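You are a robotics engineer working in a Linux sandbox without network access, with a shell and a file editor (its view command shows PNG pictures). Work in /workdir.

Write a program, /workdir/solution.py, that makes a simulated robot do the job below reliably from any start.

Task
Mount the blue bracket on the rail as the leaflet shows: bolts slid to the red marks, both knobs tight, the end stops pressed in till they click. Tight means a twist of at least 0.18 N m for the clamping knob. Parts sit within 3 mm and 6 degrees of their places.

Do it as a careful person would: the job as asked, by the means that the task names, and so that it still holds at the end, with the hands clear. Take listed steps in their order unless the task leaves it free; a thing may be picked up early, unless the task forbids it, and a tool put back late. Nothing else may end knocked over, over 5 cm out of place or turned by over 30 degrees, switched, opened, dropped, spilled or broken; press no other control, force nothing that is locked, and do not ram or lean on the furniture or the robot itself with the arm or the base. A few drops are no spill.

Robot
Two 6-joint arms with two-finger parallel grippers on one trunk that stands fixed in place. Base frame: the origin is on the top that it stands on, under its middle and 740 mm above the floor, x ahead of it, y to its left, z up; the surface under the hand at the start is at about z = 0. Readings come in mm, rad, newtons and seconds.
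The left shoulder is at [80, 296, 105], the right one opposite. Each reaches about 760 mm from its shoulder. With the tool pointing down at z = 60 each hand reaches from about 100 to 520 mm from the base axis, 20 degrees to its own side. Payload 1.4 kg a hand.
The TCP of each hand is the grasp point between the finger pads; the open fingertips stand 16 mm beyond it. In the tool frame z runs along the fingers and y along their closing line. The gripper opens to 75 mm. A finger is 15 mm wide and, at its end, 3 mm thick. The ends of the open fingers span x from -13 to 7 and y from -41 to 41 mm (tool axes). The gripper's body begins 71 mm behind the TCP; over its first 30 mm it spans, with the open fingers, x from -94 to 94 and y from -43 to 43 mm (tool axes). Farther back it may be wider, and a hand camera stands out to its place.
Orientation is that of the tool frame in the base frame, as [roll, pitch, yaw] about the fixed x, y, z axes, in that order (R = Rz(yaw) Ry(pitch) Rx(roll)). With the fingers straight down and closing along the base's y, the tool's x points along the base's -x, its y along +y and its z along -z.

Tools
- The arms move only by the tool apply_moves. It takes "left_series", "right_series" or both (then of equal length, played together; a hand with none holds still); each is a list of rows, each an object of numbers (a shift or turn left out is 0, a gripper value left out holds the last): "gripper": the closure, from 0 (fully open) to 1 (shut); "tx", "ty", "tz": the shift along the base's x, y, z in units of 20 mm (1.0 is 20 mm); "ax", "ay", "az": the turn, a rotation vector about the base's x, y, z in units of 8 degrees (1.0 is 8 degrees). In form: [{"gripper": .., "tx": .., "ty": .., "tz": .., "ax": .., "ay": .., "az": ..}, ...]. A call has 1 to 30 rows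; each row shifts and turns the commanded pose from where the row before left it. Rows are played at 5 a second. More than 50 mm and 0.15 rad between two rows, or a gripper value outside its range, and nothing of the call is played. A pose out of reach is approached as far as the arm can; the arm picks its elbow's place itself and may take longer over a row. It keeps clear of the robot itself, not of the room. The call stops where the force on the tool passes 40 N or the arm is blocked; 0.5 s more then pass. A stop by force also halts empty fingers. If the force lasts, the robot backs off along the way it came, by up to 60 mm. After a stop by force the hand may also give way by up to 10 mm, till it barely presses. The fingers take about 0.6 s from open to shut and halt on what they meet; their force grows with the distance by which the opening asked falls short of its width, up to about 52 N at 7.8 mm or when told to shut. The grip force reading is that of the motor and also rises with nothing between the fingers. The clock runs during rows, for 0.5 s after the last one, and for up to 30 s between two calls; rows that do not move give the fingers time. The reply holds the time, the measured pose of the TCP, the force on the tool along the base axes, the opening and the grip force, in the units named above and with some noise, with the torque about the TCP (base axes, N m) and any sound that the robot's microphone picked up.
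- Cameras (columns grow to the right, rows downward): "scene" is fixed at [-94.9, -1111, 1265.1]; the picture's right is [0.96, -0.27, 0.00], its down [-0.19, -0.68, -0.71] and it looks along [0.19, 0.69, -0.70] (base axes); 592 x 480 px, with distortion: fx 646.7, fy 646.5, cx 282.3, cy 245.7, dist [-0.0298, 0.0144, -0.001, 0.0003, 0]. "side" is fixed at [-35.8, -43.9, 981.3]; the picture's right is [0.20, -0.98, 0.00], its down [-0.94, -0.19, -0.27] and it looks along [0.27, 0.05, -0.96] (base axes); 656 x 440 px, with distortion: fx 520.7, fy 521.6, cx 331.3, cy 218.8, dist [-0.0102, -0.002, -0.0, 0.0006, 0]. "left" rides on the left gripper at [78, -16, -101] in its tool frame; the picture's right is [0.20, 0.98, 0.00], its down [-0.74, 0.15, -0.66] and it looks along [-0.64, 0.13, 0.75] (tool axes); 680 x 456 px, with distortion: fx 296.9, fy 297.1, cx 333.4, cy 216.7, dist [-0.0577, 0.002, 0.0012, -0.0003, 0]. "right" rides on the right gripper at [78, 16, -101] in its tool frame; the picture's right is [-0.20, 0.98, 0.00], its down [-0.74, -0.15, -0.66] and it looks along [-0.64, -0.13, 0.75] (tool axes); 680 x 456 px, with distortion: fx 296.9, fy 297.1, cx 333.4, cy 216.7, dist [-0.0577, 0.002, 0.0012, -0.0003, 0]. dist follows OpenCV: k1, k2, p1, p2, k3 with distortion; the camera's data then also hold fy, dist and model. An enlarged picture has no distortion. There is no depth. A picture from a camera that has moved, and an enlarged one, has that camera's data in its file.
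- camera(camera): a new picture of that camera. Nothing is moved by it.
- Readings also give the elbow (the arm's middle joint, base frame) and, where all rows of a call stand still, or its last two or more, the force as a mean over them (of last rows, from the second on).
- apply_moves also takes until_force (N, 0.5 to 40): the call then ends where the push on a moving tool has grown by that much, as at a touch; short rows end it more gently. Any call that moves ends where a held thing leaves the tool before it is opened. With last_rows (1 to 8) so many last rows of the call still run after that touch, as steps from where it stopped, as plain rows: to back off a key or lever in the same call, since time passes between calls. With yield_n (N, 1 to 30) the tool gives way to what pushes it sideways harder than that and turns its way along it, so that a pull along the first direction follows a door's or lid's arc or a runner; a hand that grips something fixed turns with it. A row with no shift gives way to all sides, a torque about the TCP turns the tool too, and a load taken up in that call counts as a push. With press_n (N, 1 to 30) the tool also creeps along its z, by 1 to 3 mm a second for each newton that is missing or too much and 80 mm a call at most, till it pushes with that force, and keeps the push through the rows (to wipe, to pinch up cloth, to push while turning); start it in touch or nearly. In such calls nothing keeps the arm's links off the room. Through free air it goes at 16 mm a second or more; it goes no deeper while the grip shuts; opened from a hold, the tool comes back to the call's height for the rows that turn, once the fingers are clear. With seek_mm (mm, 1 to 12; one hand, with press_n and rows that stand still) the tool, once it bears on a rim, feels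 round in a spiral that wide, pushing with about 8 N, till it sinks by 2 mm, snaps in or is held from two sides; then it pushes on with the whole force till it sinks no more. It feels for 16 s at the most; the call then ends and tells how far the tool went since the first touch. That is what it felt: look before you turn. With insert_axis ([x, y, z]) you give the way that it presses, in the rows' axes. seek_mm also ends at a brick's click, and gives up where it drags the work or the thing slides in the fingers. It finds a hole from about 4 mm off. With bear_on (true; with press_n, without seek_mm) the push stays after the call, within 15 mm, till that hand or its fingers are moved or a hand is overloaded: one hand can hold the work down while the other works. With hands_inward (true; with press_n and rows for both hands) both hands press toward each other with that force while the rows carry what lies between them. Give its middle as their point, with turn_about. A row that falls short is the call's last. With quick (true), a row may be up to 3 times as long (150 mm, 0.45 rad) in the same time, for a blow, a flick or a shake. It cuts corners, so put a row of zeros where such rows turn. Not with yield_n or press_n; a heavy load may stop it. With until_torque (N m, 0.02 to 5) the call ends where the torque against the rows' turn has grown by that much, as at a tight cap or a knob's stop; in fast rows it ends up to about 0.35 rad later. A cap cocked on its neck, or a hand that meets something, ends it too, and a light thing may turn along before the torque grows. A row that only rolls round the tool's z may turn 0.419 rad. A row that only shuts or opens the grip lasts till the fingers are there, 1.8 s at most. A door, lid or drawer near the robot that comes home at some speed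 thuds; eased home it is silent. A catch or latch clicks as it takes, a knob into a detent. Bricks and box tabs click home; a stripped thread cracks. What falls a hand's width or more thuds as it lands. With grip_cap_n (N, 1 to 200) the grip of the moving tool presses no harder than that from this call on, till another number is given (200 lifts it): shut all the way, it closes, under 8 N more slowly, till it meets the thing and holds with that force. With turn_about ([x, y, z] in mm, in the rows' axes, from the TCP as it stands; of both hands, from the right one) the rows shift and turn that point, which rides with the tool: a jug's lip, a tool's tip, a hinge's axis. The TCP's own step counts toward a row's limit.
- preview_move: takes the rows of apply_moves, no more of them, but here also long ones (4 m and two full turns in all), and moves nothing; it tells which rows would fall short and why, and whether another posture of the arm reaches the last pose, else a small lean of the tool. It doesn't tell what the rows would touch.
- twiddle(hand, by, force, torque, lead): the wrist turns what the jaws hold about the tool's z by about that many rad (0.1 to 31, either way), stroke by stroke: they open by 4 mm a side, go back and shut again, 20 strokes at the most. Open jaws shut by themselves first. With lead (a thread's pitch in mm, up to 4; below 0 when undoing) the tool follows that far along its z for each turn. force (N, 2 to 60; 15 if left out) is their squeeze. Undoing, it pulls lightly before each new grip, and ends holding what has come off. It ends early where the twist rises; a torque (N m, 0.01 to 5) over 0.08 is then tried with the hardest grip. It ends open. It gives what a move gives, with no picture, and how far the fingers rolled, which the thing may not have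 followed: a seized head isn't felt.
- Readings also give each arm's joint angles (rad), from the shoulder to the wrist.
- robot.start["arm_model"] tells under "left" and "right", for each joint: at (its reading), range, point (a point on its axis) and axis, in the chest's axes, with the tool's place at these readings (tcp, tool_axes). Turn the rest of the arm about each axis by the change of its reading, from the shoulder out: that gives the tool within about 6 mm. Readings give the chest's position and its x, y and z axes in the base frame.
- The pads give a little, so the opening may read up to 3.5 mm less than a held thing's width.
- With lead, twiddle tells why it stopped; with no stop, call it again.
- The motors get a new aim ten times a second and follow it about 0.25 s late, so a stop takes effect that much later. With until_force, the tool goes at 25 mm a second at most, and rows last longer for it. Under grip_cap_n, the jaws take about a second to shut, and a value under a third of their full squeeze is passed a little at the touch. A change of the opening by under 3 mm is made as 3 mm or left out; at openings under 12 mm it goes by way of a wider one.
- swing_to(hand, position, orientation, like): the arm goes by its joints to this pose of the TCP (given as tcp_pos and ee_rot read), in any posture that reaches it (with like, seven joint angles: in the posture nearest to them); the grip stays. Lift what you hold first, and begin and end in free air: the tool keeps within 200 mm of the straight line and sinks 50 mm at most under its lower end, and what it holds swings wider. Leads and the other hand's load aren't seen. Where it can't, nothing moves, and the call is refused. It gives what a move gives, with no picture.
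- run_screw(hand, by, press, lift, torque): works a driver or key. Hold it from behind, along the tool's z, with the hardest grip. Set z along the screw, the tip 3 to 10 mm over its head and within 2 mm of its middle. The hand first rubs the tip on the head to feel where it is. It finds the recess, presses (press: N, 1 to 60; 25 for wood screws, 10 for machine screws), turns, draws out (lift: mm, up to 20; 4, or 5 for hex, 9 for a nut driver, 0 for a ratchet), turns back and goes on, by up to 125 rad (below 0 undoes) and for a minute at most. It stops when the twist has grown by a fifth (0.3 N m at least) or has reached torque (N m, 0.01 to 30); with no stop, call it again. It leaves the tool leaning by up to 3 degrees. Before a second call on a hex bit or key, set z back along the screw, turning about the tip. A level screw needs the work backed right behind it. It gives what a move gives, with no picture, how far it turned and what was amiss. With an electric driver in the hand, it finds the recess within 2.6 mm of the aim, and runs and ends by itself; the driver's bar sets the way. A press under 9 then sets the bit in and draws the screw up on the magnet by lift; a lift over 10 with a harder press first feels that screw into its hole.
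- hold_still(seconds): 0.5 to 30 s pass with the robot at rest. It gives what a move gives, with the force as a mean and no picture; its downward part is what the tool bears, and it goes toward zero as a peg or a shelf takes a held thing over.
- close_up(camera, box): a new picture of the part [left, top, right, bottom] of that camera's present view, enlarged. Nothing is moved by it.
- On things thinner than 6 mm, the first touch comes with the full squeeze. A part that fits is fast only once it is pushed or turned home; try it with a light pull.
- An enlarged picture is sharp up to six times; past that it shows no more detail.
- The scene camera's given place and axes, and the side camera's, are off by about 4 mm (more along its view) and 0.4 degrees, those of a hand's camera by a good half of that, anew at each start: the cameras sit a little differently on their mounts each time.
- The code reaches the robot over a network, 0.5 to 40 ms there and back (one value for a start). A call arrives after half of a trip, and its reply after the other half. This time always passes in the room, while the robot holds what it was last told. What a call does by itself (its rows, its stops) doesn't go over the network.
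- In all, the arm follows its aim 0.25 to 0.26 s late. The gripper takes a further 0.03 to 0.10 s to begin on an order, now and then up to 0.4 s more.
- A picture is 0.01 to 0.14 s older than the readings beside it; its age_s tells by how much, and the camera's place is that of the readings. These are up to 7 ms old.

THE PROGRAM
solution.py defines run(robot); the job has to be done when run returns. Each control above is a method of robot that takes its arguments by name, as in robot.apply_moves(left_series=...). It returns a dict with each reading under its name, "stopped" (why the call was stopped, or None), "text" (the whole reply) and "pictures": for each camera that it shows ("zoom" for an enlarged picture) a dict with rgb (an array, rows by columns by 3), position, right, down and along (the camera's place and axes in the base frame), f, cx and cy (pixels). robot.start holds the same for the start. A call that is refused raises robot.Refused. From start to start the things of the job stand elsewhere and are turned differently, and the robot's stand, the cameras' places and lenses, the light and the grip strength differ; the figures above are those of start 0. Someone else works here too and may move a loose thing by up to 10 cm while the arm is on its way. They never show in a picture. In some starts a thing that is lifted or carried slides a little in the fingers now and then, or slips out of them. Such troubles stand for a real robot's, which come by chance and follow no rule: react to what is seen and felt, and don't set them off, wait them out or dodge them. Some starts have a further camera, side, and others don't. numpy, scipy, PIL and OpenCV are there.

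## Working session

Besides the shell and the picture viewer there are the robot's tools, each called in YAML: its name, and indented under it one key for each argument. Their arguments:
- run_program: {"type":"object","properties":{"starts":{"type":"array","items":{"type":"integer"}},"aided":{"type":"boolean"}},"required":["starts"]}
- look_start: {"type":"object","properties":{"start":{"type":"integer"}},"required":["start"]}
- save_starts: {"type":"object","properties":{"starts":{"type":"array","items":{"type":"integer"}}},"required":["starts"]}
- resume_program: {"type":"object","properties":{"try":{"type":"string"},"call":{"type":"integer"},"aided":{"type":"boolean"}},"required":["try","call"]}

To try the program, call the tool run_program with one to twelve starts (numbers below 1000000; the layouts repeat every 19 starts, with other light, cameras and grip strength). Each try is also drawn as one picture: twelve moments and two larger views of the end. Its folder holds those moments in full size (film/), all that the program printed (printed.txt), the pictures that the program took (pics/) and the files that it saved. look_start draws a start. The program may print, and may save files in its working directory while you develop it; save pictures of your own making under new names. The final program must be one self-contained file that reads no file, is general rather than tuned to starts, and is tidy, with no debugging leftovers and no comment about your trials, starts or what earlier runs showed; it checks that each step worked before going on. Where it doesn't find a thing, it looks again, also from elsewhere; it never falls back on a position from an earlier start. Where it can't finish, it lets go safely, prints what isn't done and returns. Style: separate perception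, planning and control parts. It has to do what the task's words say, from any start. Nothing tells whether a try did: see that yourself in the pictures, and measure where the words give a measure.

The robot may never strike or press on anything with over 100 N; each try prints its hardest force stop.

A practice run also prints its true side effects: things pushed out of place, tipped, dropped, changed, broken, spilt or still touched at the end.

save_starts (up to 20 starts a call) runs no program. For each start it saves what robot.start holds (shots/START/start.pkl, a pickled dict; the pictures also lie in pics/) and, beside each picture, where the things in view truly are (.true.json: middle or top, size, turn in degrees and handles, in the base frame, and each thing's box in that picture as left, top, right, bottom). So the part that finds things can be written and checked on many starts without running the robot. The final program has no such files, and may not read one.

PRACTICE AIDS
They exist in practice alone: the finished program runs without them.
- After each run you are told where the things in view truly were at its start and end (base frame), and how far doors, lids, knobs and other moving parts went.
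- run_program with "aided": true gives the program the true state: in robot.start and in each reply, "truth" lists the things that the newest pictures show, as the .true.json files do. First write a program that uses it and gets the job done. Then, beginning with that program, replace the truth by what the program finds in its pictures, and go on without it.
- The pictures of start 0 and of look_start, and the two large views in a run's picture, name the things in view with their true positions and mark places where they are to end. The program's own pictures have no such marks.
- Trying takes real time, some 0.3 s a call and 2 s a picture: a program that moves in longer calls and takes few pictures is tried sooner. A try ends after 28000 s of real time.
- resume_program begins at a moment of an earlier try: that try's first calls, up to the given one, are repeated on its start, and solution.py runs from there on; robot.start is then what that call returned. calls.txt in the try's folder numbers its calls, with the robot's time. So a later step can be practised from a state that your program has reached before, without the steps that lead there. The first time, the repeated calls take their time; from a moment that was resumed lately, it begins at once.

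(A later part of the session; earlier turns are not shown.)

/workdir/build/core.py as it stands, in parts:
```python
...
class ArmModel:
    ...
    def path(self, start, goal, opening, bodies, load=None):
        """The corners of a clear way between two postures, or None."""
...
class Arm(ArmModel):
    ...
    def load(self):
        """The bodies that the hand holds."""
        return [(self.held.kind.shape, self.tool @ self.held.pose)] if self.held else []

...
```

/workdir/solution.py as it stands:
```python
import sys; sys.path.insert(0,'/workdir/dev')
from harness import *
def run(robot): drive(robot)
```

```bash
cd /workdir && cat src/c_perception.py
```

```text
# =============================================================================
# PERCEPTION: colours, coarse search and exact fits of known shapes in pictures
# =============================================================================

CREASE = np.cos(50 * DEG)
SHAPE_ERROR = 0.12


def chroma(image):
    """Warmth runs from blue over grey to wood; hue from gold over wood and brown to red."""
    red, green, blue = np.moveaxis(np.log(image + np.float32(8)), -1, 0)
    return red - blue, red - 2 * green + blue


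def wood_chroma(picture):
    """The table's warmth and hue, from a picture whose upper half shows mostly the table."""
    warmth, hue = chroma(picture["rgb"][:len(picture["rgb"]) // 2])
    wooden = warmth > 0.7 * np.percentile(warmth, 75)
    return float(np.median(warmth[wooden])), float(np.median(hue[wooden]))


def colour_evidence(image, wood):
    """For each colour, how likely each pixel is to show it."""
    warmth, hue = chroma(image)
    hue, level = hue - wood[1], image.max(2)
    maps = np.full((WOOD + 1, *level.shape), 0.5, np.float32)
    maps[RED] = expit((hue - 0.45) / 0.05) * expit((warmth - 0.2) / 0.05)
    maps[GOLD] = expit((-hue - 0.25) / 0.04) * expit((warmth - 0.2) / 0.05)
    maps[BLUE] = expit((-warmth - 0.25) / 0.05)
    grey = expit((0.55 * wood[0] - warmth) / 0.04) * (1 - maps[BLUE])
    maps[DARK] = grey * (0.4 + 0.6 * expit((110 - level) / 12))
    maps[METAL] = grey * expit((level - 75) / 10)
    wooden = np.clip(1 - grey - maps[RED] - maps[GOLD] - maps[BLUE], 0, 1)
    maps[BROWN] = wooden * expit((hue - 0.09) / 0.025)
    maps[WOOD] = wooden
    return maps


def stated_pose(picture):
    axes = np.array([picture["right"], picture["down"], picture["along"]], float).T
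    return pose(Rotation.from_matrix(axes).as_matrix(), picture["position"])


def sample(image, pixels, outside=None):
    pixels = pixels.astype(np.float32)
    border = cv2.BORDER_REPLICATE if outside is None else cv2.BORDER_CONSTANT
    return cv2.remap(image, pixels[..., 0], pixels[..., 1], cv2.INTER_LINEAR, borderMode=border,
                     borderValue=outside or 0)


class Lens:
    """A camera's place and its projection."""

    def __init__(self, picture, camera_pose):
        self.pose, self.focal = camera_pose, float(picture["f"])
        self.middle = np.array([picture["cx"], picture["cy"]], float)
        self.size = np.array(picture["rgb"].shape[1::-1])

    @property
    def eye(self):
        return self.pose[:3, 3]

    def project(self, points):
        local = transform(inverse(self.pose), points)
        return local[..., :2] / np.maximum(local[..., 2:], 1) * self.focal + self.middle

    def rays(self, pixels):
        return unit(np.c_[(pixels - self.middle) / self.focal, np.ones(len(pixels))]) @ self.pose[:3, :3].T

    def on_level(self, pixels, height):
        rays = self.rays(pixels)
        return self.eye + rays * ((height - self.eye[2]) / np.minimum(rays[:, 2:], -1e-3))

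    def shows(self, points, margin=4):
        pixels = self.project(points)
        ahead = (points - self.eye) @ self.pose[:3, 2] > 10
        return ahead & (pixels > margin).all(-1) & (pixels < self.size - margin).all(-1)


class View(Lens):
    """A picture without distortion, with its colours and the bodies of the hand that took it."""

    def __init__(self, picture, camera_pose, wood, hand):
        super().__init__(picture, camera_pose)
        rgb, self.hand = np.ascontiguousarray(picture["rgb"]), hand
        if picture.get("dist") is not None:
            old, new = (np.array([[self.focal, 0, self.middle[0]], [0, fy, self.middle[1]], [0, 0, 1]])
                        for fy in (picture.get("fy", self.focal), self.focal))
            rgb = cv2.undistort(rgb, old, np.array(picture["dist"], float), None, new)
        self.image = cv2.GaussianBlur(rgb.astype(np.float32), (0, 0), 0.7)
        self.colours = colour_evidence(self.image, wood)

    def silhouette(self, bodies, height=-np.inf):
        """The colour that the solids which rise above a height give each pixel; later ones cover earlier ones."""
        canvas = np.zeros(self.size[::-1], np.uint8)
        for shape, T in bodies:
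            for solid in shape.solids:
                edges = transform(T, solid.edges)
                corners = self.ahead(edges)
                if len(corners) and edges[..., 2].max() > height:
                    paint(canvas, self.project(corners), solid.colour)
        return canvas

    def ahead(self, edges):
        """The ends of the parts of these edges that lie before the camera."""
        depth = (edges - self.eye) @ self.pose[:3, 2] - 20
        cut = depth.prod(1) < 0
        share = depth[cut, :1] / (depth[cut, :1] - depth[cut, 1:])
        return np.vstack([edges[depth >= 0], edges[cut, 0] + share * (edges[cut, 1] - edges[cut, 0])])

    def hidden(self, others, colour=-1, height=-np.inf, margin=2):
        """Where a thing of this colour and at this height can't be told from the other bodies and the hand."""
        taller = (self.silhouette(others, height) > 0) | (self.silhouette(self.hand) > 0)
        return grown(taller | (self.silhouette(others) == colour), margin)


def grown(mask, margin):
    return cv2.dilate(mask.astype(np.uint8), np.ones((2 * margin + 1,) * 2)) > 0


def paint(canvas, pixels, value):
    hull = cv2.convexHull(np.int32(np.clip(pixels, -100000, 100000) * 16))
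    cv2.fillConvexPoly(canvas, hull, int(value), shift=4)


def cast(bodies, eye, rays):
    """The first hit of each ray: distance, normal, colour and the number of the body."""
    n = len(rays)
    depth, normal, colour, owner = np.full(n, np.inf), np.zeros((n, 3)), np.zeros(n, int), np.full(n, -1)
    for k, (shape, T) in enumerate(bodies):
        d, facing, c = shape.cast(transform(inverse(T), eye), rays @ T[:3, :3])
        first = d < depth
        depth[first], normal[first], colour[first], owner[first] = d[first], facing[first] @ T[:3, :3].T, c[first], k
    return depth, normal, colour, owner


class Outline:
    """Points on the visible edges of a shape, and the picture's edges within reach of each."""

    def __init__(self, shape, T, view, others, reach, spacing=4):
        self.view = view
        points, across = self.spread(shape, T, spacing)
        placed = transform(T, points)
        pixels, distance = view.project(placed), length(placed - view.eye)
        beside = view.rays(np.r_[pixels - 0.4 * across, pixels + 0.4 * across])
        depth, normal, colour, owner = (a.reshape(2, len(points), *a.shape[1:])
                                        for a in cast([(shape, T), *others, *view.hand], view.eye, beside))
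        slack, own = 0.3 + 2.4 * distance / view.focal, owner == 0
        on_shape = (own & (abs(depth - distance) < slack)).any(0) | (own[0] != own[1])
        depth = np.minimum(depth, 1e6)
        marked = ((colour[0] != colour[1]) | ((normal[0] * normal[1]).sum(1) < CREASE)
                  | (abs(depth[0] - depth[1]) > 2 * slack + 1))
        use = on_shape & marked & (np.minimum(depth.max(0), (depth + 2.5 * own).min(0)) > distance - slack)
        self.points, self.pixels, self.across = points[use], pixels[use], across[use]
        self.offsets, self.weights = np.zeros((2, 0, 1))
        if use.any():
            self.match(np.where(own | (colour[0] == colour[1]), colour, UNKNOWN)[:, use], reach)

    def spread(self, shape, T, spacing):
        """Evenly spaced points on contours and creases, and the direction across each in the picture."""
        eye = transform(inverse(T), self.view.eye)
        facing = np.einsum("ekj,ej->ek", shape.edge_normals, eye - shape.edges[:, 0]) > 0
        crease = (shape.edge_normals[:, 0] * shape.edge_normals[:, 1]).sum(1) < CREASE
        contour = (facing[:, 0] != facing[:, 1]) & ~shape.edge_of_hole
        edges = shape.edges[contour | crease & (facing.any(1) | shape.edge_of_hole)]
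        ends = self.view.project(transform(T, edges))
        run = ends[:, 1] - ends[:, 0]
        total = np.r_[0, np.cumsum(np.minimum(length(run), 1200))]
        at = np.arange(spacing / 2, total[-1], spacing)
        k = np.searchsorted(total, at) - 1
        share = (at - total[k]) / (total[k + 1] - total[k])
        points = edges[k, 0] + share[:, None] * (edges[k, 1] - edges[k, 0])
        shown = self.view.shows(transform(T, points))
        return points[shown], (unit(run[k])[:, ::-1] * (-1, 1))[shown]

    def match(self, colours, reach):
        """Weigh the edges across each point by their contrast and by the colours on their sides."""
        steps = np.arange(-reach - 2, reach + 3)
        line = self.pixels[:, None] + steps[:, None] * self.across[:, None]
        along = 1.5 * self.across[:, None, ::-1] * (1, -1)
        profile = sum(sample(self.view.image, line + k * along) for k in (-1, 0, 1)) / 3
        slope = length(profile[:, 2:] - profile[:, :-2]) / 2
        before, here, after = slope[:, :-2], slope[:, 1:-1], slope[:, 2:]
        peak = (here >= before) & (here > after)
        self.offsets = steps[2:-2] + peak * 0.5 * (before - after) / np.minimum(before - 2 * here + after, -1e-6)
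        contrast = (here / (length(profile[:, 2:-2]) + 60)) ** 2
        column, row = np.moveaxis(np.clip(np.rint(line), 0, self.view.size - 1).astype(int), -1, 0)
        evidence = self.view.colours[colours[..., None], row, column]
        rise = evidence[..., 4:] - evidence[..., :-4]
        fitting = np.where((colours[0] == colours[1])[:, None], 0.7, np.clip(0.45 + rise[1] - rise[0], 0.1, 1))
        self.weights = peak * fitting * contrast / (contrast + 0.05 ** 2)

    def pull(self, T, pivot, blur):
        """Per point: how far the nearby edges lie, how well they show, and its motion per twist."""
        placed, view = transform(T, self.points), self.view
        gaps = self.offsets - ((view.project(placed) - self.pixels) * self.across).sum(1)[:, None]
        near = self.weights * np.exp(-0.5 * (gaps / blur) ** 2)
        total = near.sum(1)
        local = transform(inverse(view.pose), placed)
        gain = np.c_[self.across, -(self.across * local[:, :2]).sum(1) / local[:, 2]] * view.focal / local[:, 2:]
        gain = gain @ view.pose[:3, :3].T
        return ((near * gaps).sum(1) / np.maximum(total, 1e-9), total / (total + 0.15) * np.sqrt(near.max(1)),
                np.c_[gain, np.cross(placed - pivot, gain)])


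@dataclass
class Sighting:
    pose: np.ndarray
    support: float        # the share of its outline that lies on edges of the picture
    strain: float         # how far it is from where it was expected, in squared spreads
    colouring: float = 0  # how much better its colour fits inside it than around it

    @property
    def score(self):
        return self.support + 0.4 * self.colouring - 0.005 * min(self.strain, 16)


def fit(shape, T, views, others, spread, frame=None, reaches=(12, 6, 3)):
    """Move a shape from T until its edges lie on the pictures' edges.

    The six spreads say how far it may be off, along and about the axes of the frame. Its distance
    from the camera is judged by its size, which is trusted only as far as the shape is exact.
    """
    start = frame = pose(p=transform(T, shape.centre)) if frame is None else frame
    in_frame, axes = inverse(frame) @ T, np.kron(np.eye(2), frame[:3, :3])
    doubt = np.r_[transform(T, shape.centre) - views[0].eye, 0, 0, 0] * SHAPE_ERROR / shape.radius
    stiffness = np.linalg.inv(axes @ np.diag(np.square(spread)) @ axes.T + np.outer(doubt, doubt))
    for reach in reaches:
        outlines = [Outline(shape, frame @ in_frame, view, others, reach) for view in views]
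        if sum(len(outline.points) for outline in outlines) < 12:
            return Sighting(T, 0.0, 0.0)
        for blur in np.array([0.5, 0.5, 0.4, 0.4, 0.3, 0.3]) * reach:
            gap, weight, motion = map(np.concatenate,
                                      zip(*[o.pull(frame @ in_frame, frame[:3, 3], blur) for o in outlines]))
            weighted = motion.T * weight / (6 * blur ** 2)
            frame = nudged(frame, np.linalg.solve(weighted @ motion + stiffness,
                                                  weighted @ gap + stiffness @ difference(start, frame)))
    off = difference(start, frame)
    frame = nudged(frame, doubt * (doubt @ stiffness @ off))
    return Sighting(frame @ in_frame, float(weight.mean()), float(off @ stiffness @ off))


def colouring(kind, T, view, hidden):
    """The evidence for a thing's colours inside its silhouette, less that just around it."""
    painted = view.silhouette([(kind.shape, T)])
    band = max(3, int(3 * view.focal / length(T[:3, 3] - view.eye)))
    inside, around = (painted > 0) & ~hidden, grown(painted, band) & (painted == 0) & ~hidden
    if inside.sum() < 20:
        return 0.0
    own = view.colours[(painted[inside], *np.nonzero(inside))].mean()
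    return float(own - (view.colours[kind.colour][around].mean() if around.any() else 0))


def coarse_poses(kind, views, hidden, seed, radius, rests):
    """Match silhouettes of all rests and yaws on a level plane; the best come first.

    The seed is a point of the top that the thing lies on, within the radius of its middle.
    """
    shape, eye = kind.shape, views[0].eye
    step, level = shape.radius / 30, seed[2] + (shape.centre[2] - shape.low[2])
    half, reach = 45, int(radius / step) + 1
    ticks = np.arange(-half - reach, half + reach + 1) * step
    plane = np.dstack([*np.meshgrid(ticks + seed[0], ticks + seed[1]), np.full((len(ticks),) * 2, level)])
    pixels = [view.project(plane) for view in views]
    seen = sum(sample((~h).astype(np.float32), p, 0) for h, p in zip(hidden, pixels))
    maps = {colour: sum(sample((view.colours[colour] - 0.4) * ~h, p, 0) for view, h, p in zip(views, hidden, pixels))
            / np.maximum(seen, 1) for colour in {solid.colour for solid in shape.solids}}
    found = []
    for rest in rests:
        span = 2 * np.pi / (kind.folds if rest[1] % 180 == 0 else 1)
        for yaw in np.arange(0, span - 1e-6, min(10 * DEG, 7 / shape.radius)):
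            T, template = kind.resting(rest, yaw, seed), np.zeros((2 * half + 1,) * 2, np.uint8)
            for solid in shape.solids:
                rays = transform(T, solid.corners) - eye
                shadow = eye + rays * (level - eye[2]) / np.minimum(rays[:, 2:], -1)
                paint(template, (shadow - seed)[:, :2] / step + half, solid.colour)
            match = sum(cv2.matchTemplate(evidence, np.float32(template == colour), cv2.TM_CCORR)
                        for colour, evidence in maps.items())
            _, best, _, at = cv2.minMaxLoc(match)
            if best > 0:
                found.append((best, moved(T, np.r_[(np.array(at) - reach) * step, 0])))
    return [T for _, T in sorted(found, key=lambda pair: -pair[0])]


def pose_gap(kind, A, B):
    """How far the corners of a thing are apart between two poses, its symmetry aside."""
    corners = kind.shape.corners
    return length(transform(A @ kind.alike(), corners) - transform(B, corners)).max(1).min()


def nearest_alike(kind, T, like):
    """Of the poses that look the same as T, the one turned most like another."""
    alike = T @ kind.alike()
    return alike[(alike[:, :3, :3] * like[:3, :3]).sum((1, 2)).argmax()]


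def locate(kind, views, others, seed, radius, spread, tries=5, reach=2.5):
    """The best sighting of a thing that lies in any of its ways within a radius of the seed."""
    hidden = [view.hidden(others, kind.colour, seed[2] + 9) for view in views]
    tried, best = [], Sighting(np.eye(4), 0.0, 0.0)
    for T in coarse_poses(kind, views, hidden, seed, radius, kind.rests):
        new_rest = all(abs(T[2, 2] - B[2, 2]) > 1e-3 for B in tried)
        if new_rest or len(tried) < tries and all(pose_gap(kind, T, B) > kind.shape.radius / 12 for B in tried):
            tried.append(T)
            found = sight(kind, T, views, others, spread, reach=reach, hidden=hidden[0])
            best = max(best, found, key=lambda s: s.score)
    return best


def settled(kind, found, view, others):
    """The sighting with the part put square on the nearest top, unless it is seen to lean."""
    T, centre = found.pose, transform(found.pose, kind.shape.centre)
    ups = np.vstack([kind.alike()[:, :3, :3] @ turn(axis, tilt * DEG)[2, :3] for axis, tilt in kind.rests])
    up = ups[(ups @ T[2, :3]).argmax()]
    T = pose(aligning(T[:3, :3] @ up, Z) @ T[:3, :3])
    T = moved(T, centre - transform(T, kind.shape.centre))
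    ray = (centre - view.eye) / (centre - view.eye)[2]
    top = min(kind.heights, key=lambda height: abs(height - Thing(kind, T).bottom))
    if abs(top - Thing(kind, T).bottom) > 7 or angle_between(up, found.pose[2, :3]) > 15 * DEG:
        return found
    T = moved(T, ray * (top - Thing(kind, T).bottom))
    square = sight(kind, T, [view], others, (3, 3, 1.2, 0.008, 0.008, 0.1), reach=1)
    square.pose = moved(square.pose, ray * (top - Thing(kind, square.pose).bottom) / 2)
    return square if square.support > found.support - 0.05 and square.strain < 25 else found


def sight(kind, T, views, others, spread, frame=None, reach=2.5, hidden=None):
    """Fit a thing whose edges lie within a reach (in mm) of those at T, and judge the fit."""
    view = views[0]
    scale = view.focal / length(transform(T, kind.shape.centre) - view.eye)
    finest = max(3, 0.8 * scale)
    widest = max(1.5 * finest, reach * scale)
    reaches = np.rint(np.geomspace(widest, finest, 2 + int(np.log2(widest / finest)))).astype(int)
    found = fit(kind.shape, T, views, others, spread, frame, reaches)
    if hidden is None:
        hidden = view.hidden(others, kind.colour, transform(T, kind.shape.centre)[2])
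    found.colouring = colouring(kind, found.pose, view, hidden)
    return found


def patches(kind, view, hidden, level, least=0.1):
    """The places on a level plane of patches that have a thing's colour and about its size."""
    mask = ((view.colours[kind.colour] > 0.5) & ~hidden).astype(np.uint8)
    mask = cv2.morphologyEx(mask, cv2.MORPH_CLOSE, np.ones((3, 3)))
    _, _, stats, middles = cv2.connectedComponentsWithStats(mask)
    if len(stats) < 2:
        return np.zeros((0, 3))
    places = view.on_level(middles[1:], level)
    depth = (places - view.eye) @ view.pose[:3, 2]
    full = np.prod(np.sort(kind.shape.high - kind.shape.low)[1:])
    share = stats[1:, cv2.CC_STAT_AREA] * (depth / view.focal) ** 2 / full
    order = np.argsort(abs(np.log(share / 0.7)))
    return places[order][((share > least) & (share < 3))[order]]
```

```bash
cd /workdir && cat src/b_shapes.py; cat dev/ed.py; cat tools/build.py
```

```text
UNKNOWN, DARK, METAL, BLUE, RED, GOLD, BROWN, WOOD = range(8)

# The rail's frame: origin under the middle of its base, x along the slot, the stripe towards -y.
SLOT_END, SLOT_FLOOR, SLOT_ROOF, RAIL_TOP = 90.0, 41.4, 49.75, 54.0
MARK, STOP_PLACE, LANDING = 38.0, 78.0, 104.0
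BOARD_TOP, STAND_TOP = 12.0, 21.0
BOLT_HEAD, BOLT_LENGTH, PLATE, WASHER_HEIGHT, KNOB_HEIGHT, TAB = 7.0, 32.0, 4.8, 4.0, 24.0, 7.0
PITCH = 1.5
FULL_OPENING = 75.0


def make_rail():
    solids = [Solid(rounded_box((-124.8, 124.8), (-42.2, 42.2), (0, 14.3), 1.6), DARK),
              Solid(grid((-110, 110), (-39, -28.8), (13, 14.35)), GOLD)]
    solids += [Solid(grid((s * SLOT_END, s * 115.7), (-22.3, 22.3), (13, SLOT_FLOOR)), DARK) for s in SIDES]
    solids += [Solid(grid((-SLOT_END, SLOT_END), (-22.4, 22.4), (13, SLOT_FLOOR)), METAL)]
    for s in SIDES:
        lip = [(e * x, s * y) for e in SIDES for x, y in ((SLOT_END, 22.4), (SLOT_END, 7.5), (86, 5.5))]
        solids += [Solid(grid((-SLOT_END, SLOT_END), (s * 14.3, s * 22.4), (SLOT_FLOOR - 1, 50)), METAL),
                   Solid(prism(lip, (SLOT_ROOF, RAIL_TOP)), METAL)]
    solids += [Solid(grid((s * MARK - 2, s * MARK + 2), (-22.45, -7.5), (53, RAIL_TOP + 0.05)), RED) for s in SIDES]
    return Shape(solids)


def make_bolt():
    return Shape([Solid(grid((-6.45, 6.45), (-11.9, 11.9), (0, BOLT_HEAD - 0.3)), METAL),
                  Solid(lathe([(5, BOLT_HEAD - 1), (5, BOLT_LENGTH - 2), (3.6, BOLT_LENGTH)]), METAL)])


def make_bracket():
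    wall = [(s * x, y, z) for s in SIDES for x, z in ((58, 0), (58, 8), (18, 46)) for y in (26.5, 31.6)]
    corner = rings([(3.7, 0)], np.linspace(0, np.pi / 2, 4))[:, :2] + (5.3, 2.2)
    hole = np.vstack([corner * signs for signs in grid(SIDES, SIDES)])
    return Shape([Solid(grid((-58, 58), (-20, 31.6), (0, PLATE)), BLUE), Solid(wall, BLUE)],
                 [Solid(prism(hole + (s * MARK, 0), (-0.01, PLATE + 0.01))) for s in SIDES])


def make_washer():
    return Shape([Solid(lathe([(11.7, 0), (12.1, 0.4), (12.1, 3.6), (11.7, WASHER_HEIGHT)], 32), GOLD)],
                 [Solid(lathe([(5.3, -0.01), (5.3, WASHER_HEIGHT + 0.01)]))])


def make_knob():
    """A hub under a star of twelve lobes, which is made of two hexagons."""
    lobes = grid(np.arange(6) * 60 * DEG, (-0.03, 0.03)).sum(1)
    profile = [(9.6, 8.5), (16.3, 12.1), (16.3, KNOB_HEIGHT - 0.5)]
    return Shape([Solid(lathe([(9.6, 0), (9.6, 9.5)]), DARK)]
                 + [Solid(rings(profile, lobes + phase * DEG), DARK) for phase in (15, 45)],
                 [Solid(lathe([(5.35, -0.01), (5.35, KNOB_HEIGHT)]))])


def make_stop():
    """The origin is under the block, where it bears on the rail; the tab hangs below."""
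    tab = np.vstack([grid((-6, 6), (-5.1, 5.1), (1, -4.8)), grid((-6, 6), (-3.9, 3.9), (-TAB,))])
    return Shape([Solid(tab, RED), Solid(rounded_box((-7, 7), (-16, 16), (0, 15), 0.95), RED)])


def make_board(half_length, half_width):
    return Shape([Solid(grid((-half_length, half_length), (-half_width, half_width), (0, BOARD_TOP)), BROWN)])


def make_leaflet():
    """The leaning sheet with its stand; x runs along its lower edge, y away from its face."""
    return Shape([Solid([(x, y, z) for x in (-210, 210) for y, z in ((0, 0), (153, 265), (193, 0))], METAL)])


def make_leaflet_foot():
    """How the leaflet's lower edge looks: paper with bare wood before and beside it."""
    return Shape([Solid(grid((-240, 240), (-30, 40), (-1, 0)), WOOD),
                  Solid([(x, y, z) for x in (-210, 210) for y, z in ((0, 0), (25, 43), (27, 0))], METAL)])


def make_post():
    pole = np.vstack([lathe([(22, 0)], 12) + end for end in ((0, 0, 60), (-150, 0, 520))])
    return Shape([Solid(lathe([(46, 0), (46, 36)], 12), METAL), Solid(lathe([(32, 0), (32, 78)], 12), DARK),
                  Solid(pole, DARK)])


# A finger in the tool frame, cut by cut: z, its span in x, its inner and outer face in y.
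FINGER_CUTS = np.array([
    (16, -1.8, 2.2, 0, 1.6), (14.5, -6.8, 6.2, 0, 2.6), (-2.3, -20.5, 5.4, 0, 5.8),
    (-20, -35, 7.4, 1.1, 9), (-35, -47, 8.5, 1.9, 15), (-48, -61.5, 8.1, 2.6, 20.4),
    (-57, -91, 7, 3, 25), (-70, -91, 7, 2.5, 22)])
FINGERTIP = 16.0


@lru_cache(maxsize=32)
def make_fingers(opening, first=0, last=len(FINGER_CUTS) - 1):
    solids = []
    for s in SIDES:
        cuts = [grid((x0, x1), s * (opening / 2 + np.array([y0, y1])), (z,))
                for z, x0, x1, y0, y1 in FINGER_CUTS[first:last + 1]]
        solids += [Solid(np.vstack(pair), DARK) for pair in zip(cuts, cuts[1:])]
    return Shape(solids)


PALM = Shape([Solid(grid((-94, 12), (-48, 48), (-62, -95)), DARK)])


@dataclass(eq=False)
class Kind:
    name: str
    shape: Shape
    colour: int
    folds: int = 1             # how many turns about z leave it the same
    rests: tuple = ((X, 0),)   # the ways it lies on a flat top, as an axis and degrees of tilt
    heights: tuple = (0.0,)    # of what it may lie on
    count: int = 1
    firm: int = 1              # in how many of the first rests it may be set down

    def alike(self):
        """The turns that leave it the same."""
        return turn(Z, np.arange(self.folds) * 2 * np.pi / self.folds)

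    def resting(self, rest, yaw, place):
        """Its pose when it lies in that way with its middle over a point of a top."""
        T = turn(Z, yaw) @ turn(rest[0], rest[1] * DEG)
        centre, lowest = transform(T, self.shape.centre), transform(T, self.shape.corners)[:, 2].min()
        return moved(T, np.asarray(place) - (centre[0], centre[1], lowest))


LEVELS = (0.0, BOARD_TOP)
RAIL = Kind("rail", make_rail(), DARK)
BOLT = Kind("bolt", make_bolt(), METAL, 2, ((X, 0), (Y, 93.7), (X, 106.7)), LEVELS, 2, 3)
BRACKET = Kind("bracket", make_bracket(), BLUE, 1, ((X, 0), (X, -90), (X, 134.7)), LEVELS)
WASHER = Kind("washer", make_washer(), GOLD, 24, ((X, 0),), LEVELS + (STAND_TOP,), 2)
KNOB = Kind("knob", make_knob(), DARK, 12, ((X, 0), (X, 90), (X, 64), (X, 180)), LEVELS, 2, 2)
STOP = Kind("end stop", make_stop(), RED, 2, ((X, 0), (Y, 90), (X, 90), (X, 31), (X, 180)), (0.0, 13.0), 2, 2)
PARTS = (BOLT, BRACKET, WASHER, KNOB, STOP)
BOARDS = (Kind("bolt board", make_board(100, 60), BROWN, 2), Kind("bracket board", make_board(105, 65), BROWN, 2))
LEAFLET = Kind("leaflet", make_leaflet(), METAL)
LEAFLET_FOOT = Kind("leaflet's foot", make_leaflet_foot(), METAL)
POST = Kind("post", make_post(), DARK)
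FOOT = Kind("arm's foot", Shape([Solid(lathe([(62, 0), (62, 190)], 10), DARK),
                                 Solid(grid((-48, 48), (-110, 110), (0, 8)), DARK)]), DARK)


@dataclass(eq=False)
class Thing:
    kind: Kind
    pose: np.ndarray

    @property
    def body(self):
        return self.kind.shape, self.pose

    @property
    def centre(self):
        return transform(self.pose, self.kind.shape.centre)

    @property
    def bottom(self):
        return transform(self.pose, self.kind.shape.corners)[:, 2].min()
def sub(f,a,b,n=1):
    s=open(f).read(); assert s.count(a)>=1,(f,a); open(f,'w').write(s.replace(a,b) if n==0 else s.replace(a,b,n))
def cut(f,a,b,new):
    "replace from marker a up to marker b (None: the end)"
    s=open(f).read(); i=s.index(a); j=len(s) if b is None else s.index(b,i+1); open(f,'w').write(s[:i]+new+s[j:])
A,B,C,D,Ec,F,G=['/workdir/src/'+x for x in('a_geometry.py','b_shapes.py','c_perception.py','d_planning.py','e_control.py','f_survey.py','g_job.py')]
import glob,os,sys,re
os.makedirs('/workdir/build',exist_ok=True)
s=''.join(open(f).read() for f in sorted(glob.glob('/workdir/src/*.py')))
open('/workdir/build/core.py','w').write(s)
f=''.join(l for l in s.splitlines(True) if not re.match(r'\s*(log|mark)\(',l))
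open('/workdir/build/final.py','w').write(f)
if 'final' in sys.argv: open('/workdir/solution.py','w').write(f)
print(s.count('\n'),'lines')
```

```bash
cd /workdir && cat > dev/calls.py <<'E'
import sys,pickle,glob; sys.path[:0]=['/workdir/dev']
from harness import *
run=glob.glob('/workdir/runs/%s*'%sys.argv[1])[0]; a,b=int(sys.argv[2]),int(sys.argv[3])
calls,fits=pickle.load(open(run+'/spy.pkl','rb'))
np.set_printoptions(precision=2)
for n,name,k,r in calls:
    if a<=n<=b and name=='apply_moves':
        s='left' if 'left_series' in k else 'right'
        print(n,s,len(k[s+'_series']),np.array(r[s+'_tcp_pos']),np.array(r[s+'_joint angles'])[[0,1,3,4,5,6]],'w',r[s+'_width'],'F',np.array(r[s+'_wrist_force']),'Tz',r[s+'_ft_torque'][2])
        if len(sys.argv)>4: print('    ',[l for l in r['text'].split('\n') if not l.startswith(('left_','right_','clock','chest'))])
E
python dev/calls.py 026_start0 829 836; python dev/calls.py 026_start0 837 841 t | cut -c1-900; python - <<'E'
import pickle
s=pickle.load(open('/workdir/shots/0/start.pkl','rb'))
print(s['arm_model']['right']['range'])
E
```

```text
829 right 11 [250.   33.8 102.3] [ 1.12  0.51  1.27  1.37  1.49 -1.18] w 30.8 F [0.4 1.5 0.6] Tz 0.0
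832 right 9 [250.3  34.3  96.2] [ 1.12  0.52  1.26  1.37  1.49 -1.18] w 30.8 F [-0.9 -1.7  1.2] Tz -0.06
833 right 25 [246.1  33.   95. ] [1.02 0.53 1.26 1.41 1.73 1.32] w 30.8 F [-2.4 -1.4 -1.5] Tz 0.07
834 right 8 [245.9  33.2  95.1] [1.02 0.53 1.26 1.41 1.73 1.32] w 30.8 F [ 0.1  0.  -0.6] Tz 0.03
835 right 1 [246.4  32.8  95.1] [1.02 0.53 1.26 1.41 1.73 1.32] w 30.8 F [-2.  -1.6 -2.7] Tz 0.04
836 right 1 [246.2  32.7  95.1] [1.02 0.53 1.26 1.41 1.73 1.32] w 38.8 F [-1.  -2.1 -2.2] Tz 0.0
837 right 12 [245.9  31.5 121.3] [1.02 0.54 1.14 1.52 1.73 1.32] w 38.8 F [-3.1 -5.2 -2.7] Tz -0.02
     ['right hand out of reach, approached as far as the arm can: row 7 (row 7: joint 4 at its end (1 is at the shoulder); short by 6.0 mm and 0.0 rad)', "right joints allow a turn about the tool's z of: [0.698, 0.0]"]
838 right 10 [244.6  29.1 145.4] [1.02 0.47 1.15 1.52 1.73 1.32] w 38.8 F [-0.4  0.2 -0.7] Tz -0.01
     ["right joints allow a turn about the tool's z of: [0.698, -0.175]"]
839 right 10 [243.1  26.9 171. ] [1.02 0.4  1.15 1.52 1.72 1.32] w 38.8 F [-0.5 -1.  -1.5] Tz 0.0
     ["right joints allow a turn about the tool's z of: [0.698, -0.175]"]
840 right 6 [232.4  32.1 171.4] [1.04 0.4  1.15 1.52 1.71 1.33] w 38.8 F [ 0.1 -1.3 -1.5] Tz 0.03
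     ['right hand out of reach, approached as far as the arm can: row 5 (row 5: joint 4 at its end (1 is at the shoulder); short by 5.0 mm and 0.017 rad)', "right joints allow a turn about the tool's z of: [0.698, 0.0]"]
841 right 6 [221.4  38.9 170.7] [1.06 0.4  1.15 1.52 1.69 1.36] w 38.8 F [-1.2 -2.7 -0.8] Tz 0.04
     ['right hand out of reach, approached as far as the arm can: row 4 (row 4: joint 4 at its end (1 is at the shoulder); short by 4.0 mm and 0.017 rad)', "right joints allow a turn about the tool's z of: [0.524, 0.0]"]
[[-2.58309, 3.01942], [-1.53589, 2.05949], [0.0, 0.0], [0.03491, 3.05433], [-1.53589, 1.53589], [0.03491, 3.10669], [-2.05949, 2.05949]]
```

```bash
cd /workdir && grep -v "sight\|reach \[\|  turn\|locate\|settled\|  fit" runs/026_start5/dev.log | awk '/knob/ && !f {f=1} f' | cut -c1-170 | grep -v "mounted knob\|aim \[\|width" | head -70
```

```text
[400 646s/724] STEP [('knob', -1)] 
[400 646s/724] plan knob right 4.5 end -1 lean 0 [ 231.6 -188.4   69. ] None
[404 660s/734] TROUBLE the knob isn't where it was
[404 660s/734] STEP [('knob', -1)] troubled
[436 725s/785] STEP [('knob', -1)] 
[436 725s/785] plan knob right 2.0 end -1 lean 0 [ 297.1 -227.7   80.7] None
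[439 731s/790] plan knob right 2.0 end -1 lean 0 [ 296.8 -228.    80.6] None
[442 735s/794] plan knob right 2.0 end -1 lean 0 [ 297.1 -227.2   80.7] None
[445 739s/798] plan knob right 2.0 end -1 lean 0 [ 297.5 -228.8   80.8] None
[448 743s/802] plan knob right 0.5 end -1 lean 0 [ 297.6 -227.8   80.8] None
[452 753s/808] at grasp [-0.4 -0.4  0.4 -0.1  1.   0.2]
[456 760s/817] held 0.67 [-0.6  0.1 -0.  -0.5 -9.3  0.2]
[460 766s/827] mounted bolt -1 0.63 [  0.9   0.7   0.   -2.3  -0.1 -19.9]
[462 772s/835] held 0.79 [-0.1 -0.   0.2  0.9  0.4  1.6]
[468 782s/848] held 0.68 [-0.  -0.   0.1 -0.5  1.8  0.3]
[470 785s/853] lowered [-37.2  -0.   70.4] -220.0 -370.0
[471 791s/863] turned [-37.2  -0.   70. ]
[472 793s/867] pulled [-37.1   0.1  71. ]
[475 798s/871] STEP [('knob', -1)] 
[477 798s/873] turning left -40.0 -180.0
[778 1187s/1595] DONE knob -1
[778 1187s/1595] STEP [('knob', 1)] 
[778 1187s/1595] plan knob right 2.3 end 1 lean 2 [ 225.4 -242.6   76.2] None
[782 1198s/1605] plan knob right 2.0 end 1 lean 0 [ 224.6 -240.9   80.7] None
[785 1203s/1609] plan knob right 0.5 end 1 lean 0 [ 224.4 -240.3   80.9] None
[788 1210s/1614] at grasp [ 0.3  0.3  1.7 -5.5  5.7 -4.9]
[792 1217s/1625] held 0.67 [ -0.7   0.2   1.3  -1.2 -13.7  -1.1]
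[797 1228s/1643] mounted bolt 1 0.59 [  1.1   0.4   0.1  -2.3   0.3 -21.4]
[799 1232s/1650] held 0.63 [-0.3 -0.1  0.5 -1.3 -1.1  3.7]
[808 1251s/1681] held 0.68 [-0.1 -0.   0.2 -1.8  1.5 -2.5]
[813 1260s/1696] held 0.69 [-0.1  0.   0.1  0.1 -1.7 -1.1]
[819 1272s/1713] held 0.67 [ 0.  -0.  -0.   0.1  0.6  1.1]
[821 1274s/1719] lowered [39.3  0.6 73. ] -70.0 -170.0
[822 1279s/1728] turned [43.7  6.3 73.2]
[823 1281s/1732] pulled [43.5  5.  75.7]
[826 1286s/1738] STEP [('knob', 1)] 
[837 1296s/1751] TROUBLE the knob doesn't sit on the rail
[837 1296s/1751] STEP [('knob', 1)] troubled
[847 1313s/1766] STEP [('knob', 1)] 
[857 1330s/1782] TROUBLE the knob doesn't sit on the rail
[857 1330s/1782] STEP [('knob', 1)] troubled
[867 1347s/1796] STEP [('knob', 1)] 
[878 1366s/1815] TROUBLE the knob doesn't sit on the rail
[878 1366s/1815] STEP [('knob', 1)] troubled
[888 1383s/1829] STEP [('knob', 1)] 
[899 1402s/1847] TROUBLE the knob doesn't sit on the rail
[899 1402s/1847] STEP [('knob', 1)] troubled
[909 1420s/1861] STEP [('knob', 1)] 
[920 1439s/1881] TROUBLE the knob doesn't sit on the rail
[920 1439s/1881] STEP [('knob', 1)] troubled
[930 1456s/1896] STEP [('knob', 1)] 
[941 1475s/1916] TROUBLE the knob doesn't sit on the rail
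[941 1475s/1916] STEP [('knob', 1)] troubled
[951 1493s/1930] STEP [('knob', 1)] 
[962 1511s/1947] TROUBLE the knob doesn't sit on the rail
[962 1511s/1947] STEP [('knob', 1)] troubled
[972 1528s/1962] STEP [('knob', 1)] 
[983 1547s/1979] TROUBLE the knob doesn't sit on the rail
[983 1547s/1979] STEP [('knob', 1)] troubled
[993 1565s/1992] STEP [('knob', 1)] 
[1004 1583s/2009] TROUBLE the knob doesn't sit on the rail
[1004 1583s/2009] STEP [('knob', 1)] troubled
[1014 1601s/2021] STEP [('knob', 1)] 
[1025 1620s/2039] TROUBLE the knob doesn't sit on the rail
[1025 1620s/2039] STEP [('knob', 1)] troubled
[1035 1637s/2051] STEP [('knob', 1)] 
[1046 1656s/2067] TROUBLE the knob doesn't sit on the rail
[1046 1656s/2067] STEP [('knob', 1)] troubled
[1056 1673s/2080] STEP [('knob', 1)] 
[1067 1692s/2096] TROUBLE the knob doesn't sit on the rail
```

```bash
cd /workdir && grep "^\[\(79[0-9]\|8[012][0-9]\) " runs/026_start5/dev.log | cut -c1-170 | head -70; python dev/calls.py 026_start5 818 826; python dev/show.py 026_start5 tmp/a.png 792 797 799 819 820 827
```

```text
[791 1217s/1624]     reach [0.37, 0.82, 1.63] [  8.6   1.6 -11.9  17.5   6.9  14.7]
[792 1217s/1625]     sight KNOB pic 792 sup 0.44 col 0.60 strain 2.2 score 0.67 [ 226.5 -240.2   66.3] tilt 1.0 0.1s
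[792 1217s/1625]     sight KNOB pic 792 sup 0.32 col 0.58 strain 3.4 score 0.53 [ 229.1 -241.5   65.8] tilt 30.9 0.1s
[792 1217s/1625]     sight KNOB pic 792 sup 0.37 col 0.60 strain 0.8 score 0.61 [ 226.7 -240.5   65.8] tilt 3.5 0.1s
[792 1217s/1625]     sight KNOB pic 792 sup 0.39 col 0.60 strain 1.6 score 0.62 [ 226.6 -240.4   65.9] tilt 3.6 0.1s
[792 1217s/1625]     sight KNOB pic 792 sup 0.32 col 0.58 strain 3.0 score 0.53 [ 229.4 -241.6   65.4] tilt 31.0 0.1s
[792 1217s/1625]     sight KNOB pic 792 sup 0.43 col 0.60 strain 0.6 score 0.67 [ 226.9 -240.5   65.5] tilt 1.1 0.1s
[792 1217s/1625]     sight KNOB pic 792 sup 0.38 col 0.61 strain 1.7 score 0.62 [ 227.2 -240.8   65.1] tilt 3.1 0.1s
[792 1217s/1625] held 0.67 [ -0.7   0.2   1.3  -1.2 -13.7  -1.1]
[794 1226s/1638]     reach [2.35, -0.65, 1.4] [-0.6 -6.8 -7.2 10.6 -1.4  3.9]
[795 1228s/1642]     reach [0.46, 0.98, -0.07] [ -0.4  -3.5 -11.6  12.2  -0.8   5.6]
[796 1228s/1643]     sight RAIL pic 796 sup 0.67 col 0.69 strain 0.0 score 0.94 [214.9   0.2  27. ] tilt 0.1 0.0s
[797 1228s/1643]     sight BOLT pic 797 sup 0.60 col 0.00 strain 2.4 score 0.59 [252.5 -10.7  57.5] tilt 0.1 0.0s
[797 1228s/1643] mounted bolt 1 0.59 [  1.1   0.4   0.1  -2.3   0.3 -21.4]
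[799 1232s/1649]     sight KNOB pic 799 sup 0.38 col 0.63 strain 0.4 score 0.63 [253.5  -8.4 104.9] tilt 0.7 0.0s
[799 1232s/1649]     sight KNOB pic 799 sup 0.25 col 0.62 strain 2.4 score 0.49 [255.1  -7.  105.8] tilt 29.8 0.1s
[799 1232s/1649]     sight KNOB pic 799 sup 0.33 col 0.63 strain 0.2 score 0.58 [253.3  -8.6 105.1] tilt 3.8 0.1s
[799 1232s/1650]     sight KNOB pic 799 sup 0.32 col 0.63 strain 0.8 score 0.57 [253.2  -8.6 105.3] tilt 4.0 0.1s
[799 1232s/1650]     sight KNOB pic 799 sup 0.26 col 0.62 strain 3.4 score 0.49 [255.6  -6.6 104.9] tilt 30.5 0.0s
[799 1232s/1650]     sight KNOB pic 799 sup 0.27 col 0.62 strain 8.8 score 0.48 [255.7  -6.6 104.7] tilt 30.3 0.1s
[799 1232s/1650]     sight KNOB pic 799 sup 0.26 col 0.56 strain 1.8 score 0.47 [252.7  -9.  104.9] tilt 6.4 0.1s
[799 1232s/1650] held 0.63 [-0.3 -0.1  0.5 -1.3 -1.1  3.7]
[800 1232s/1651]     sight RAIL pic 800 sup 0.74 col 0.69 strain 0.6 score 1.01 [215.   -0.8  27.3] tilt 0.2 0.0s
[800 1232s/1651] aim [ -0.9  -3.2 -15.4   4.    3.4  -8.7]
[802 1238s/1660]     reach [-0.38, -0.43, -2.51] [  2.2   2.9 -10.9  13.8   4.6   7.6]
[803 1240s/1665]     reach [0.75, -0.4, 0.57] [  1.2   5.3 -15.3  18.    5.3   7.8]
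[804 1243s/1669]     reach [-0.73, -0.04, -0.37] [  1.7   4.2 -13.   16.5   4.5   7. ]
[805 1246s/1673]     reach [1.11, 0.28, 2.99] [  0.8   1.7 -21.1  21.    6.5   6.2]
[806 1248s/1677]     reach [-1.31, -0.54, -1.46] [  2.4  -0.9 -12.7  16.5   6.4   6.6]
[807 1251s/1680]     reach [0.15, -0.13, -0.28] [  1.9  -2.1 -10.6  14.5   5.6   6.1]
[808 1251s/1681]     sight KNOB pic 808 sup 0.40 col 0.70 strain 0.1 score 0.68 [252.9 -11.7  89. ] tilt 0.9 0.0s
[808 1251s/1681]     sight KNOB pic 808 sup 0.31 col 0.68 strain 2.3 score 0.57 [253.5 -11.   90.9] tilt 27.4 0.1s
[808 1251s/1681]     sight KNOB pic 808 sup 0.38 col 0.71 strain 0.3 score 0.66 [251.8 -12.2  90.2] tilt 4.6 0.1s
[808 1251s/1681]     sight KNOB pic 808 sup 0.38 col 0.71 strain 0.8 score 0.65 [251.8 -12.3  90.3] tilt 4.7 0.1s
[808 1251s/1681]     sight KNOB pic 808 sup 0.31 col 0.68 strain 4.2 score 0.56 [253.8 -10.8  90.5] tilt 27.4 0.1s
[808 1251s/1681]     sight KNOB pic 808 sup 0.31 col 0.68 strain 9.0 score 0.53 [253.8 -10.8  90.4] tilt 26.9 0.1s
[808 1251s/1681]     sight KNOB pic 808 sup 0.38 col 0.70 strain 2.9 score 0.64 [252.1 -12.1  89.8] tilt 4.5 0.1s
[808 1251s/1681] held 0.68 [-0.1 -0.   0.2 -1.8  1.5 -2.5]
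[809 1251s/1683]     sight RAIL pic 809 sup 0.74 col 0.64 strain 0.1 score 0.99 [214.6   0.5  27.2] tilt 0.0 0.1s
[809 1251s/1683] aim [-0.6  1.4  0.5 -3.2 -4.2  1.5]
[810 1255s/1687]     reach [0.86, 0.41, 1.09] [  1.7  -1.9 -14.   15.6   6.9   5.5]
[811 1257s/1691]     reach [-0.8, -0.21, -0.88] [  2.6  -2.7 -10.8  13.8   6.8   4.5]
[812 1260s/1695]     reach [0.08, 0.5, -0.1] [  2.6  -2.8 -10.5  12.7   6.2   4.3]
[813 1260s/1696]     sight KNOB pic 813 sup 0.41 col 0.69 strain 0.0 score 0.69 [252.4  -9.7  89.3] tilt 1.1 0.0s
[813 1260s/1696]     sight KNOB pic 813 sup 0.28 col 0.66 strain 2.6 score 0.53 [253.3  -8.8  90.9] tilt 28.6 0.1s
[813 1260s/1696]     sight KNOB pic 813 sup 0.37 col 0.71 strain 0.4 score 0.65 [251.4 -10.2  90.5] tilt 4.1 0.1s
[813 1260s/1696]     sight KNOB pic 813 sup 0.38 col 0.71 strain 0.9 score 0.66 [251.1 -10.3  90.8] tilt 4.4 0.1s
[813 1260s/1696]     sight KNOB pic 813 sup 0.28 col 0.65 strain 4.1 score 0.52 [253.9  -8.2  89.9] tilt 29.8 0.1s
[813 1260s/1696]     sight KNOB pic 813 sup 0.28 col 0.66 strain 9.5 score 0.50 [253.5  -8.7  90.2] tilt 27.6 0.1s
[813 1260s/1696]     sight KNOB pic 813 sup 0.35 col 0.71 strain 2.4 score 0.62 [252.4  -9.8  89.3] tilt 3.4 0.1s
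[813 1260s/1696] held 0.69 [-0.1  0.   0.1  0.1 -1.7 -1.1]
[814 1260s/1698]     sight RAIL pic 814 sup 0.73 col 0.65 strain 0.1 score 0.99 [214.4   0.4  27.2] tilt 0.1 0.1s
[814 1260s/1698] aim [-0.4 -0.8  0.1 -4.7  2.9 -1.7]
[815 1263s/1701]     reach [-0.49, -1.05, -0.26] [ 2.7 -4.3 -7.6 12.6  7.2  4.6]
[816 1266s/1705]     reach [-0.99, -0.46, 0.03] [ 3.  -5.9 -5.3 12.5  6.   5.1]
[817 1269s/1708]     reach [-0.09, -0.65, -0.96] [ 2.  -6.6 -1.8 10.5  4.7  4.4]
[818 1272s/1712]     reach [-0.11, 0.14, 0.31] [ 1.8 -7.3 -1.4 10.   3.7  3.6]
[819 1272s/1713]     sight KNOB pic 819 sup 0.39 col 0.69 strain 0.0 score 0.67 [251.9 -10.2  89.7] tilt 0.8 0.0s
[819 1272s/1713]     sight KNOB pic 819 sup 0.29 col 0.67 strain 2.6 score 0.54 [252.7  -9.5  91.6] tilt 28.1 0.1s
[819 1272s/1713]     sight KNOB pic 819 sup 0.38 col 0.70 strain 0.6 score 0.66 [250.7 -10.8  91.1] tilt 4.8 0.1s
[819 1272s/1713]     sight KNOB pic 819 sup 0.38 col 0.70 strain 1.0 score 0.65 [250.7 -10.8  91.1] tilt 4.8 0.1s
[819 1272s/1713]     sight KNOB pic 819 sup 0.29 col 0.66 strain 4.5 score 0.53 [253.2  -9.   90.9] tilt 29.1 0.1s
[819 1272s/1713]     sight KNOB pic 819 sup 0.30 col 0.67 strain 9.9 score 0.51 [252.9  -9.4  91.1] tilt 27.5 0.1s
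[819 1272s/1713]     sight KNOB pic 819 sup 0.37 col 0.70 strain 3.2 score 0.63 [251.1 -10.7  90.5] tilt 4.5 0.1s
[819 1272s/1713] held 0.67 [ 0.  -0.  -0.   0.1  0.6  1.1]
[820 1272s/1714]     sight RAIL pic 820 sup 0.73 col 0.65 strain 0.3 score 0.98 [214.    0.3  27. ] tilt 0.2 0.1s
[820 1272s/1714] aim [-0.2 -0.2 -0.5 -2.8 -0.5 -0.8]
[821 1274s/1719] lowered [39.3  0.6 73. ] -70.0 -170.0
[822 1279s/1728] turned [43.7  6.3 73.2]
[823 1281s/1732] pulled [43.5  5.  75.7]
818 right 11 [248.4  -2.9 109.8] [0.96 0.44 1.34 1.32 1.54 0.27] w 30.8 F [-2.4 -1.4 -0.8] Tz 0.02
821 right 9 [248.5  -2.8 104.7] [0.96 0.45 1.34 1.32 1.54 0.27] w 30.8 F [-2.  -3.5  1.3] Tz 0.01
822 right 18 [248.7   4.7 107.8] [0.88 0.2  1.68 1.2  1.53 1.94] w 30.8 F [ 0.2 -0.3  1.7] Tz 0.01
823 right 8 [248.    3.4 110.3] [0.88 0.19 1.69 1.2  1.53 1.94] w 30.8 F [1.7 2.3 1.1] Tz -0.01
824 right 1 [249.2   2.3 110.1] [0.88 0.19 1.69 1.2  1.53 1.94] w 30.8 F [-0.9  0.1 -0.4] Tz -0.01
825 right 1 [249.1   2.1 110.2] [0.88 0.19 1.69 1.2  1.53 1.93] w 38.8 F [-0.9 -0.1  0. ] Tz -0.01
826 right 12 [249.8   0.3 150.6] [0.87 0.19 1.52 1.36 1.53 1.91] w 38.8 F [ 0.1  0.  -0.3] Tz 0.01
[792, 797, 799, 819, 820, 827]
```

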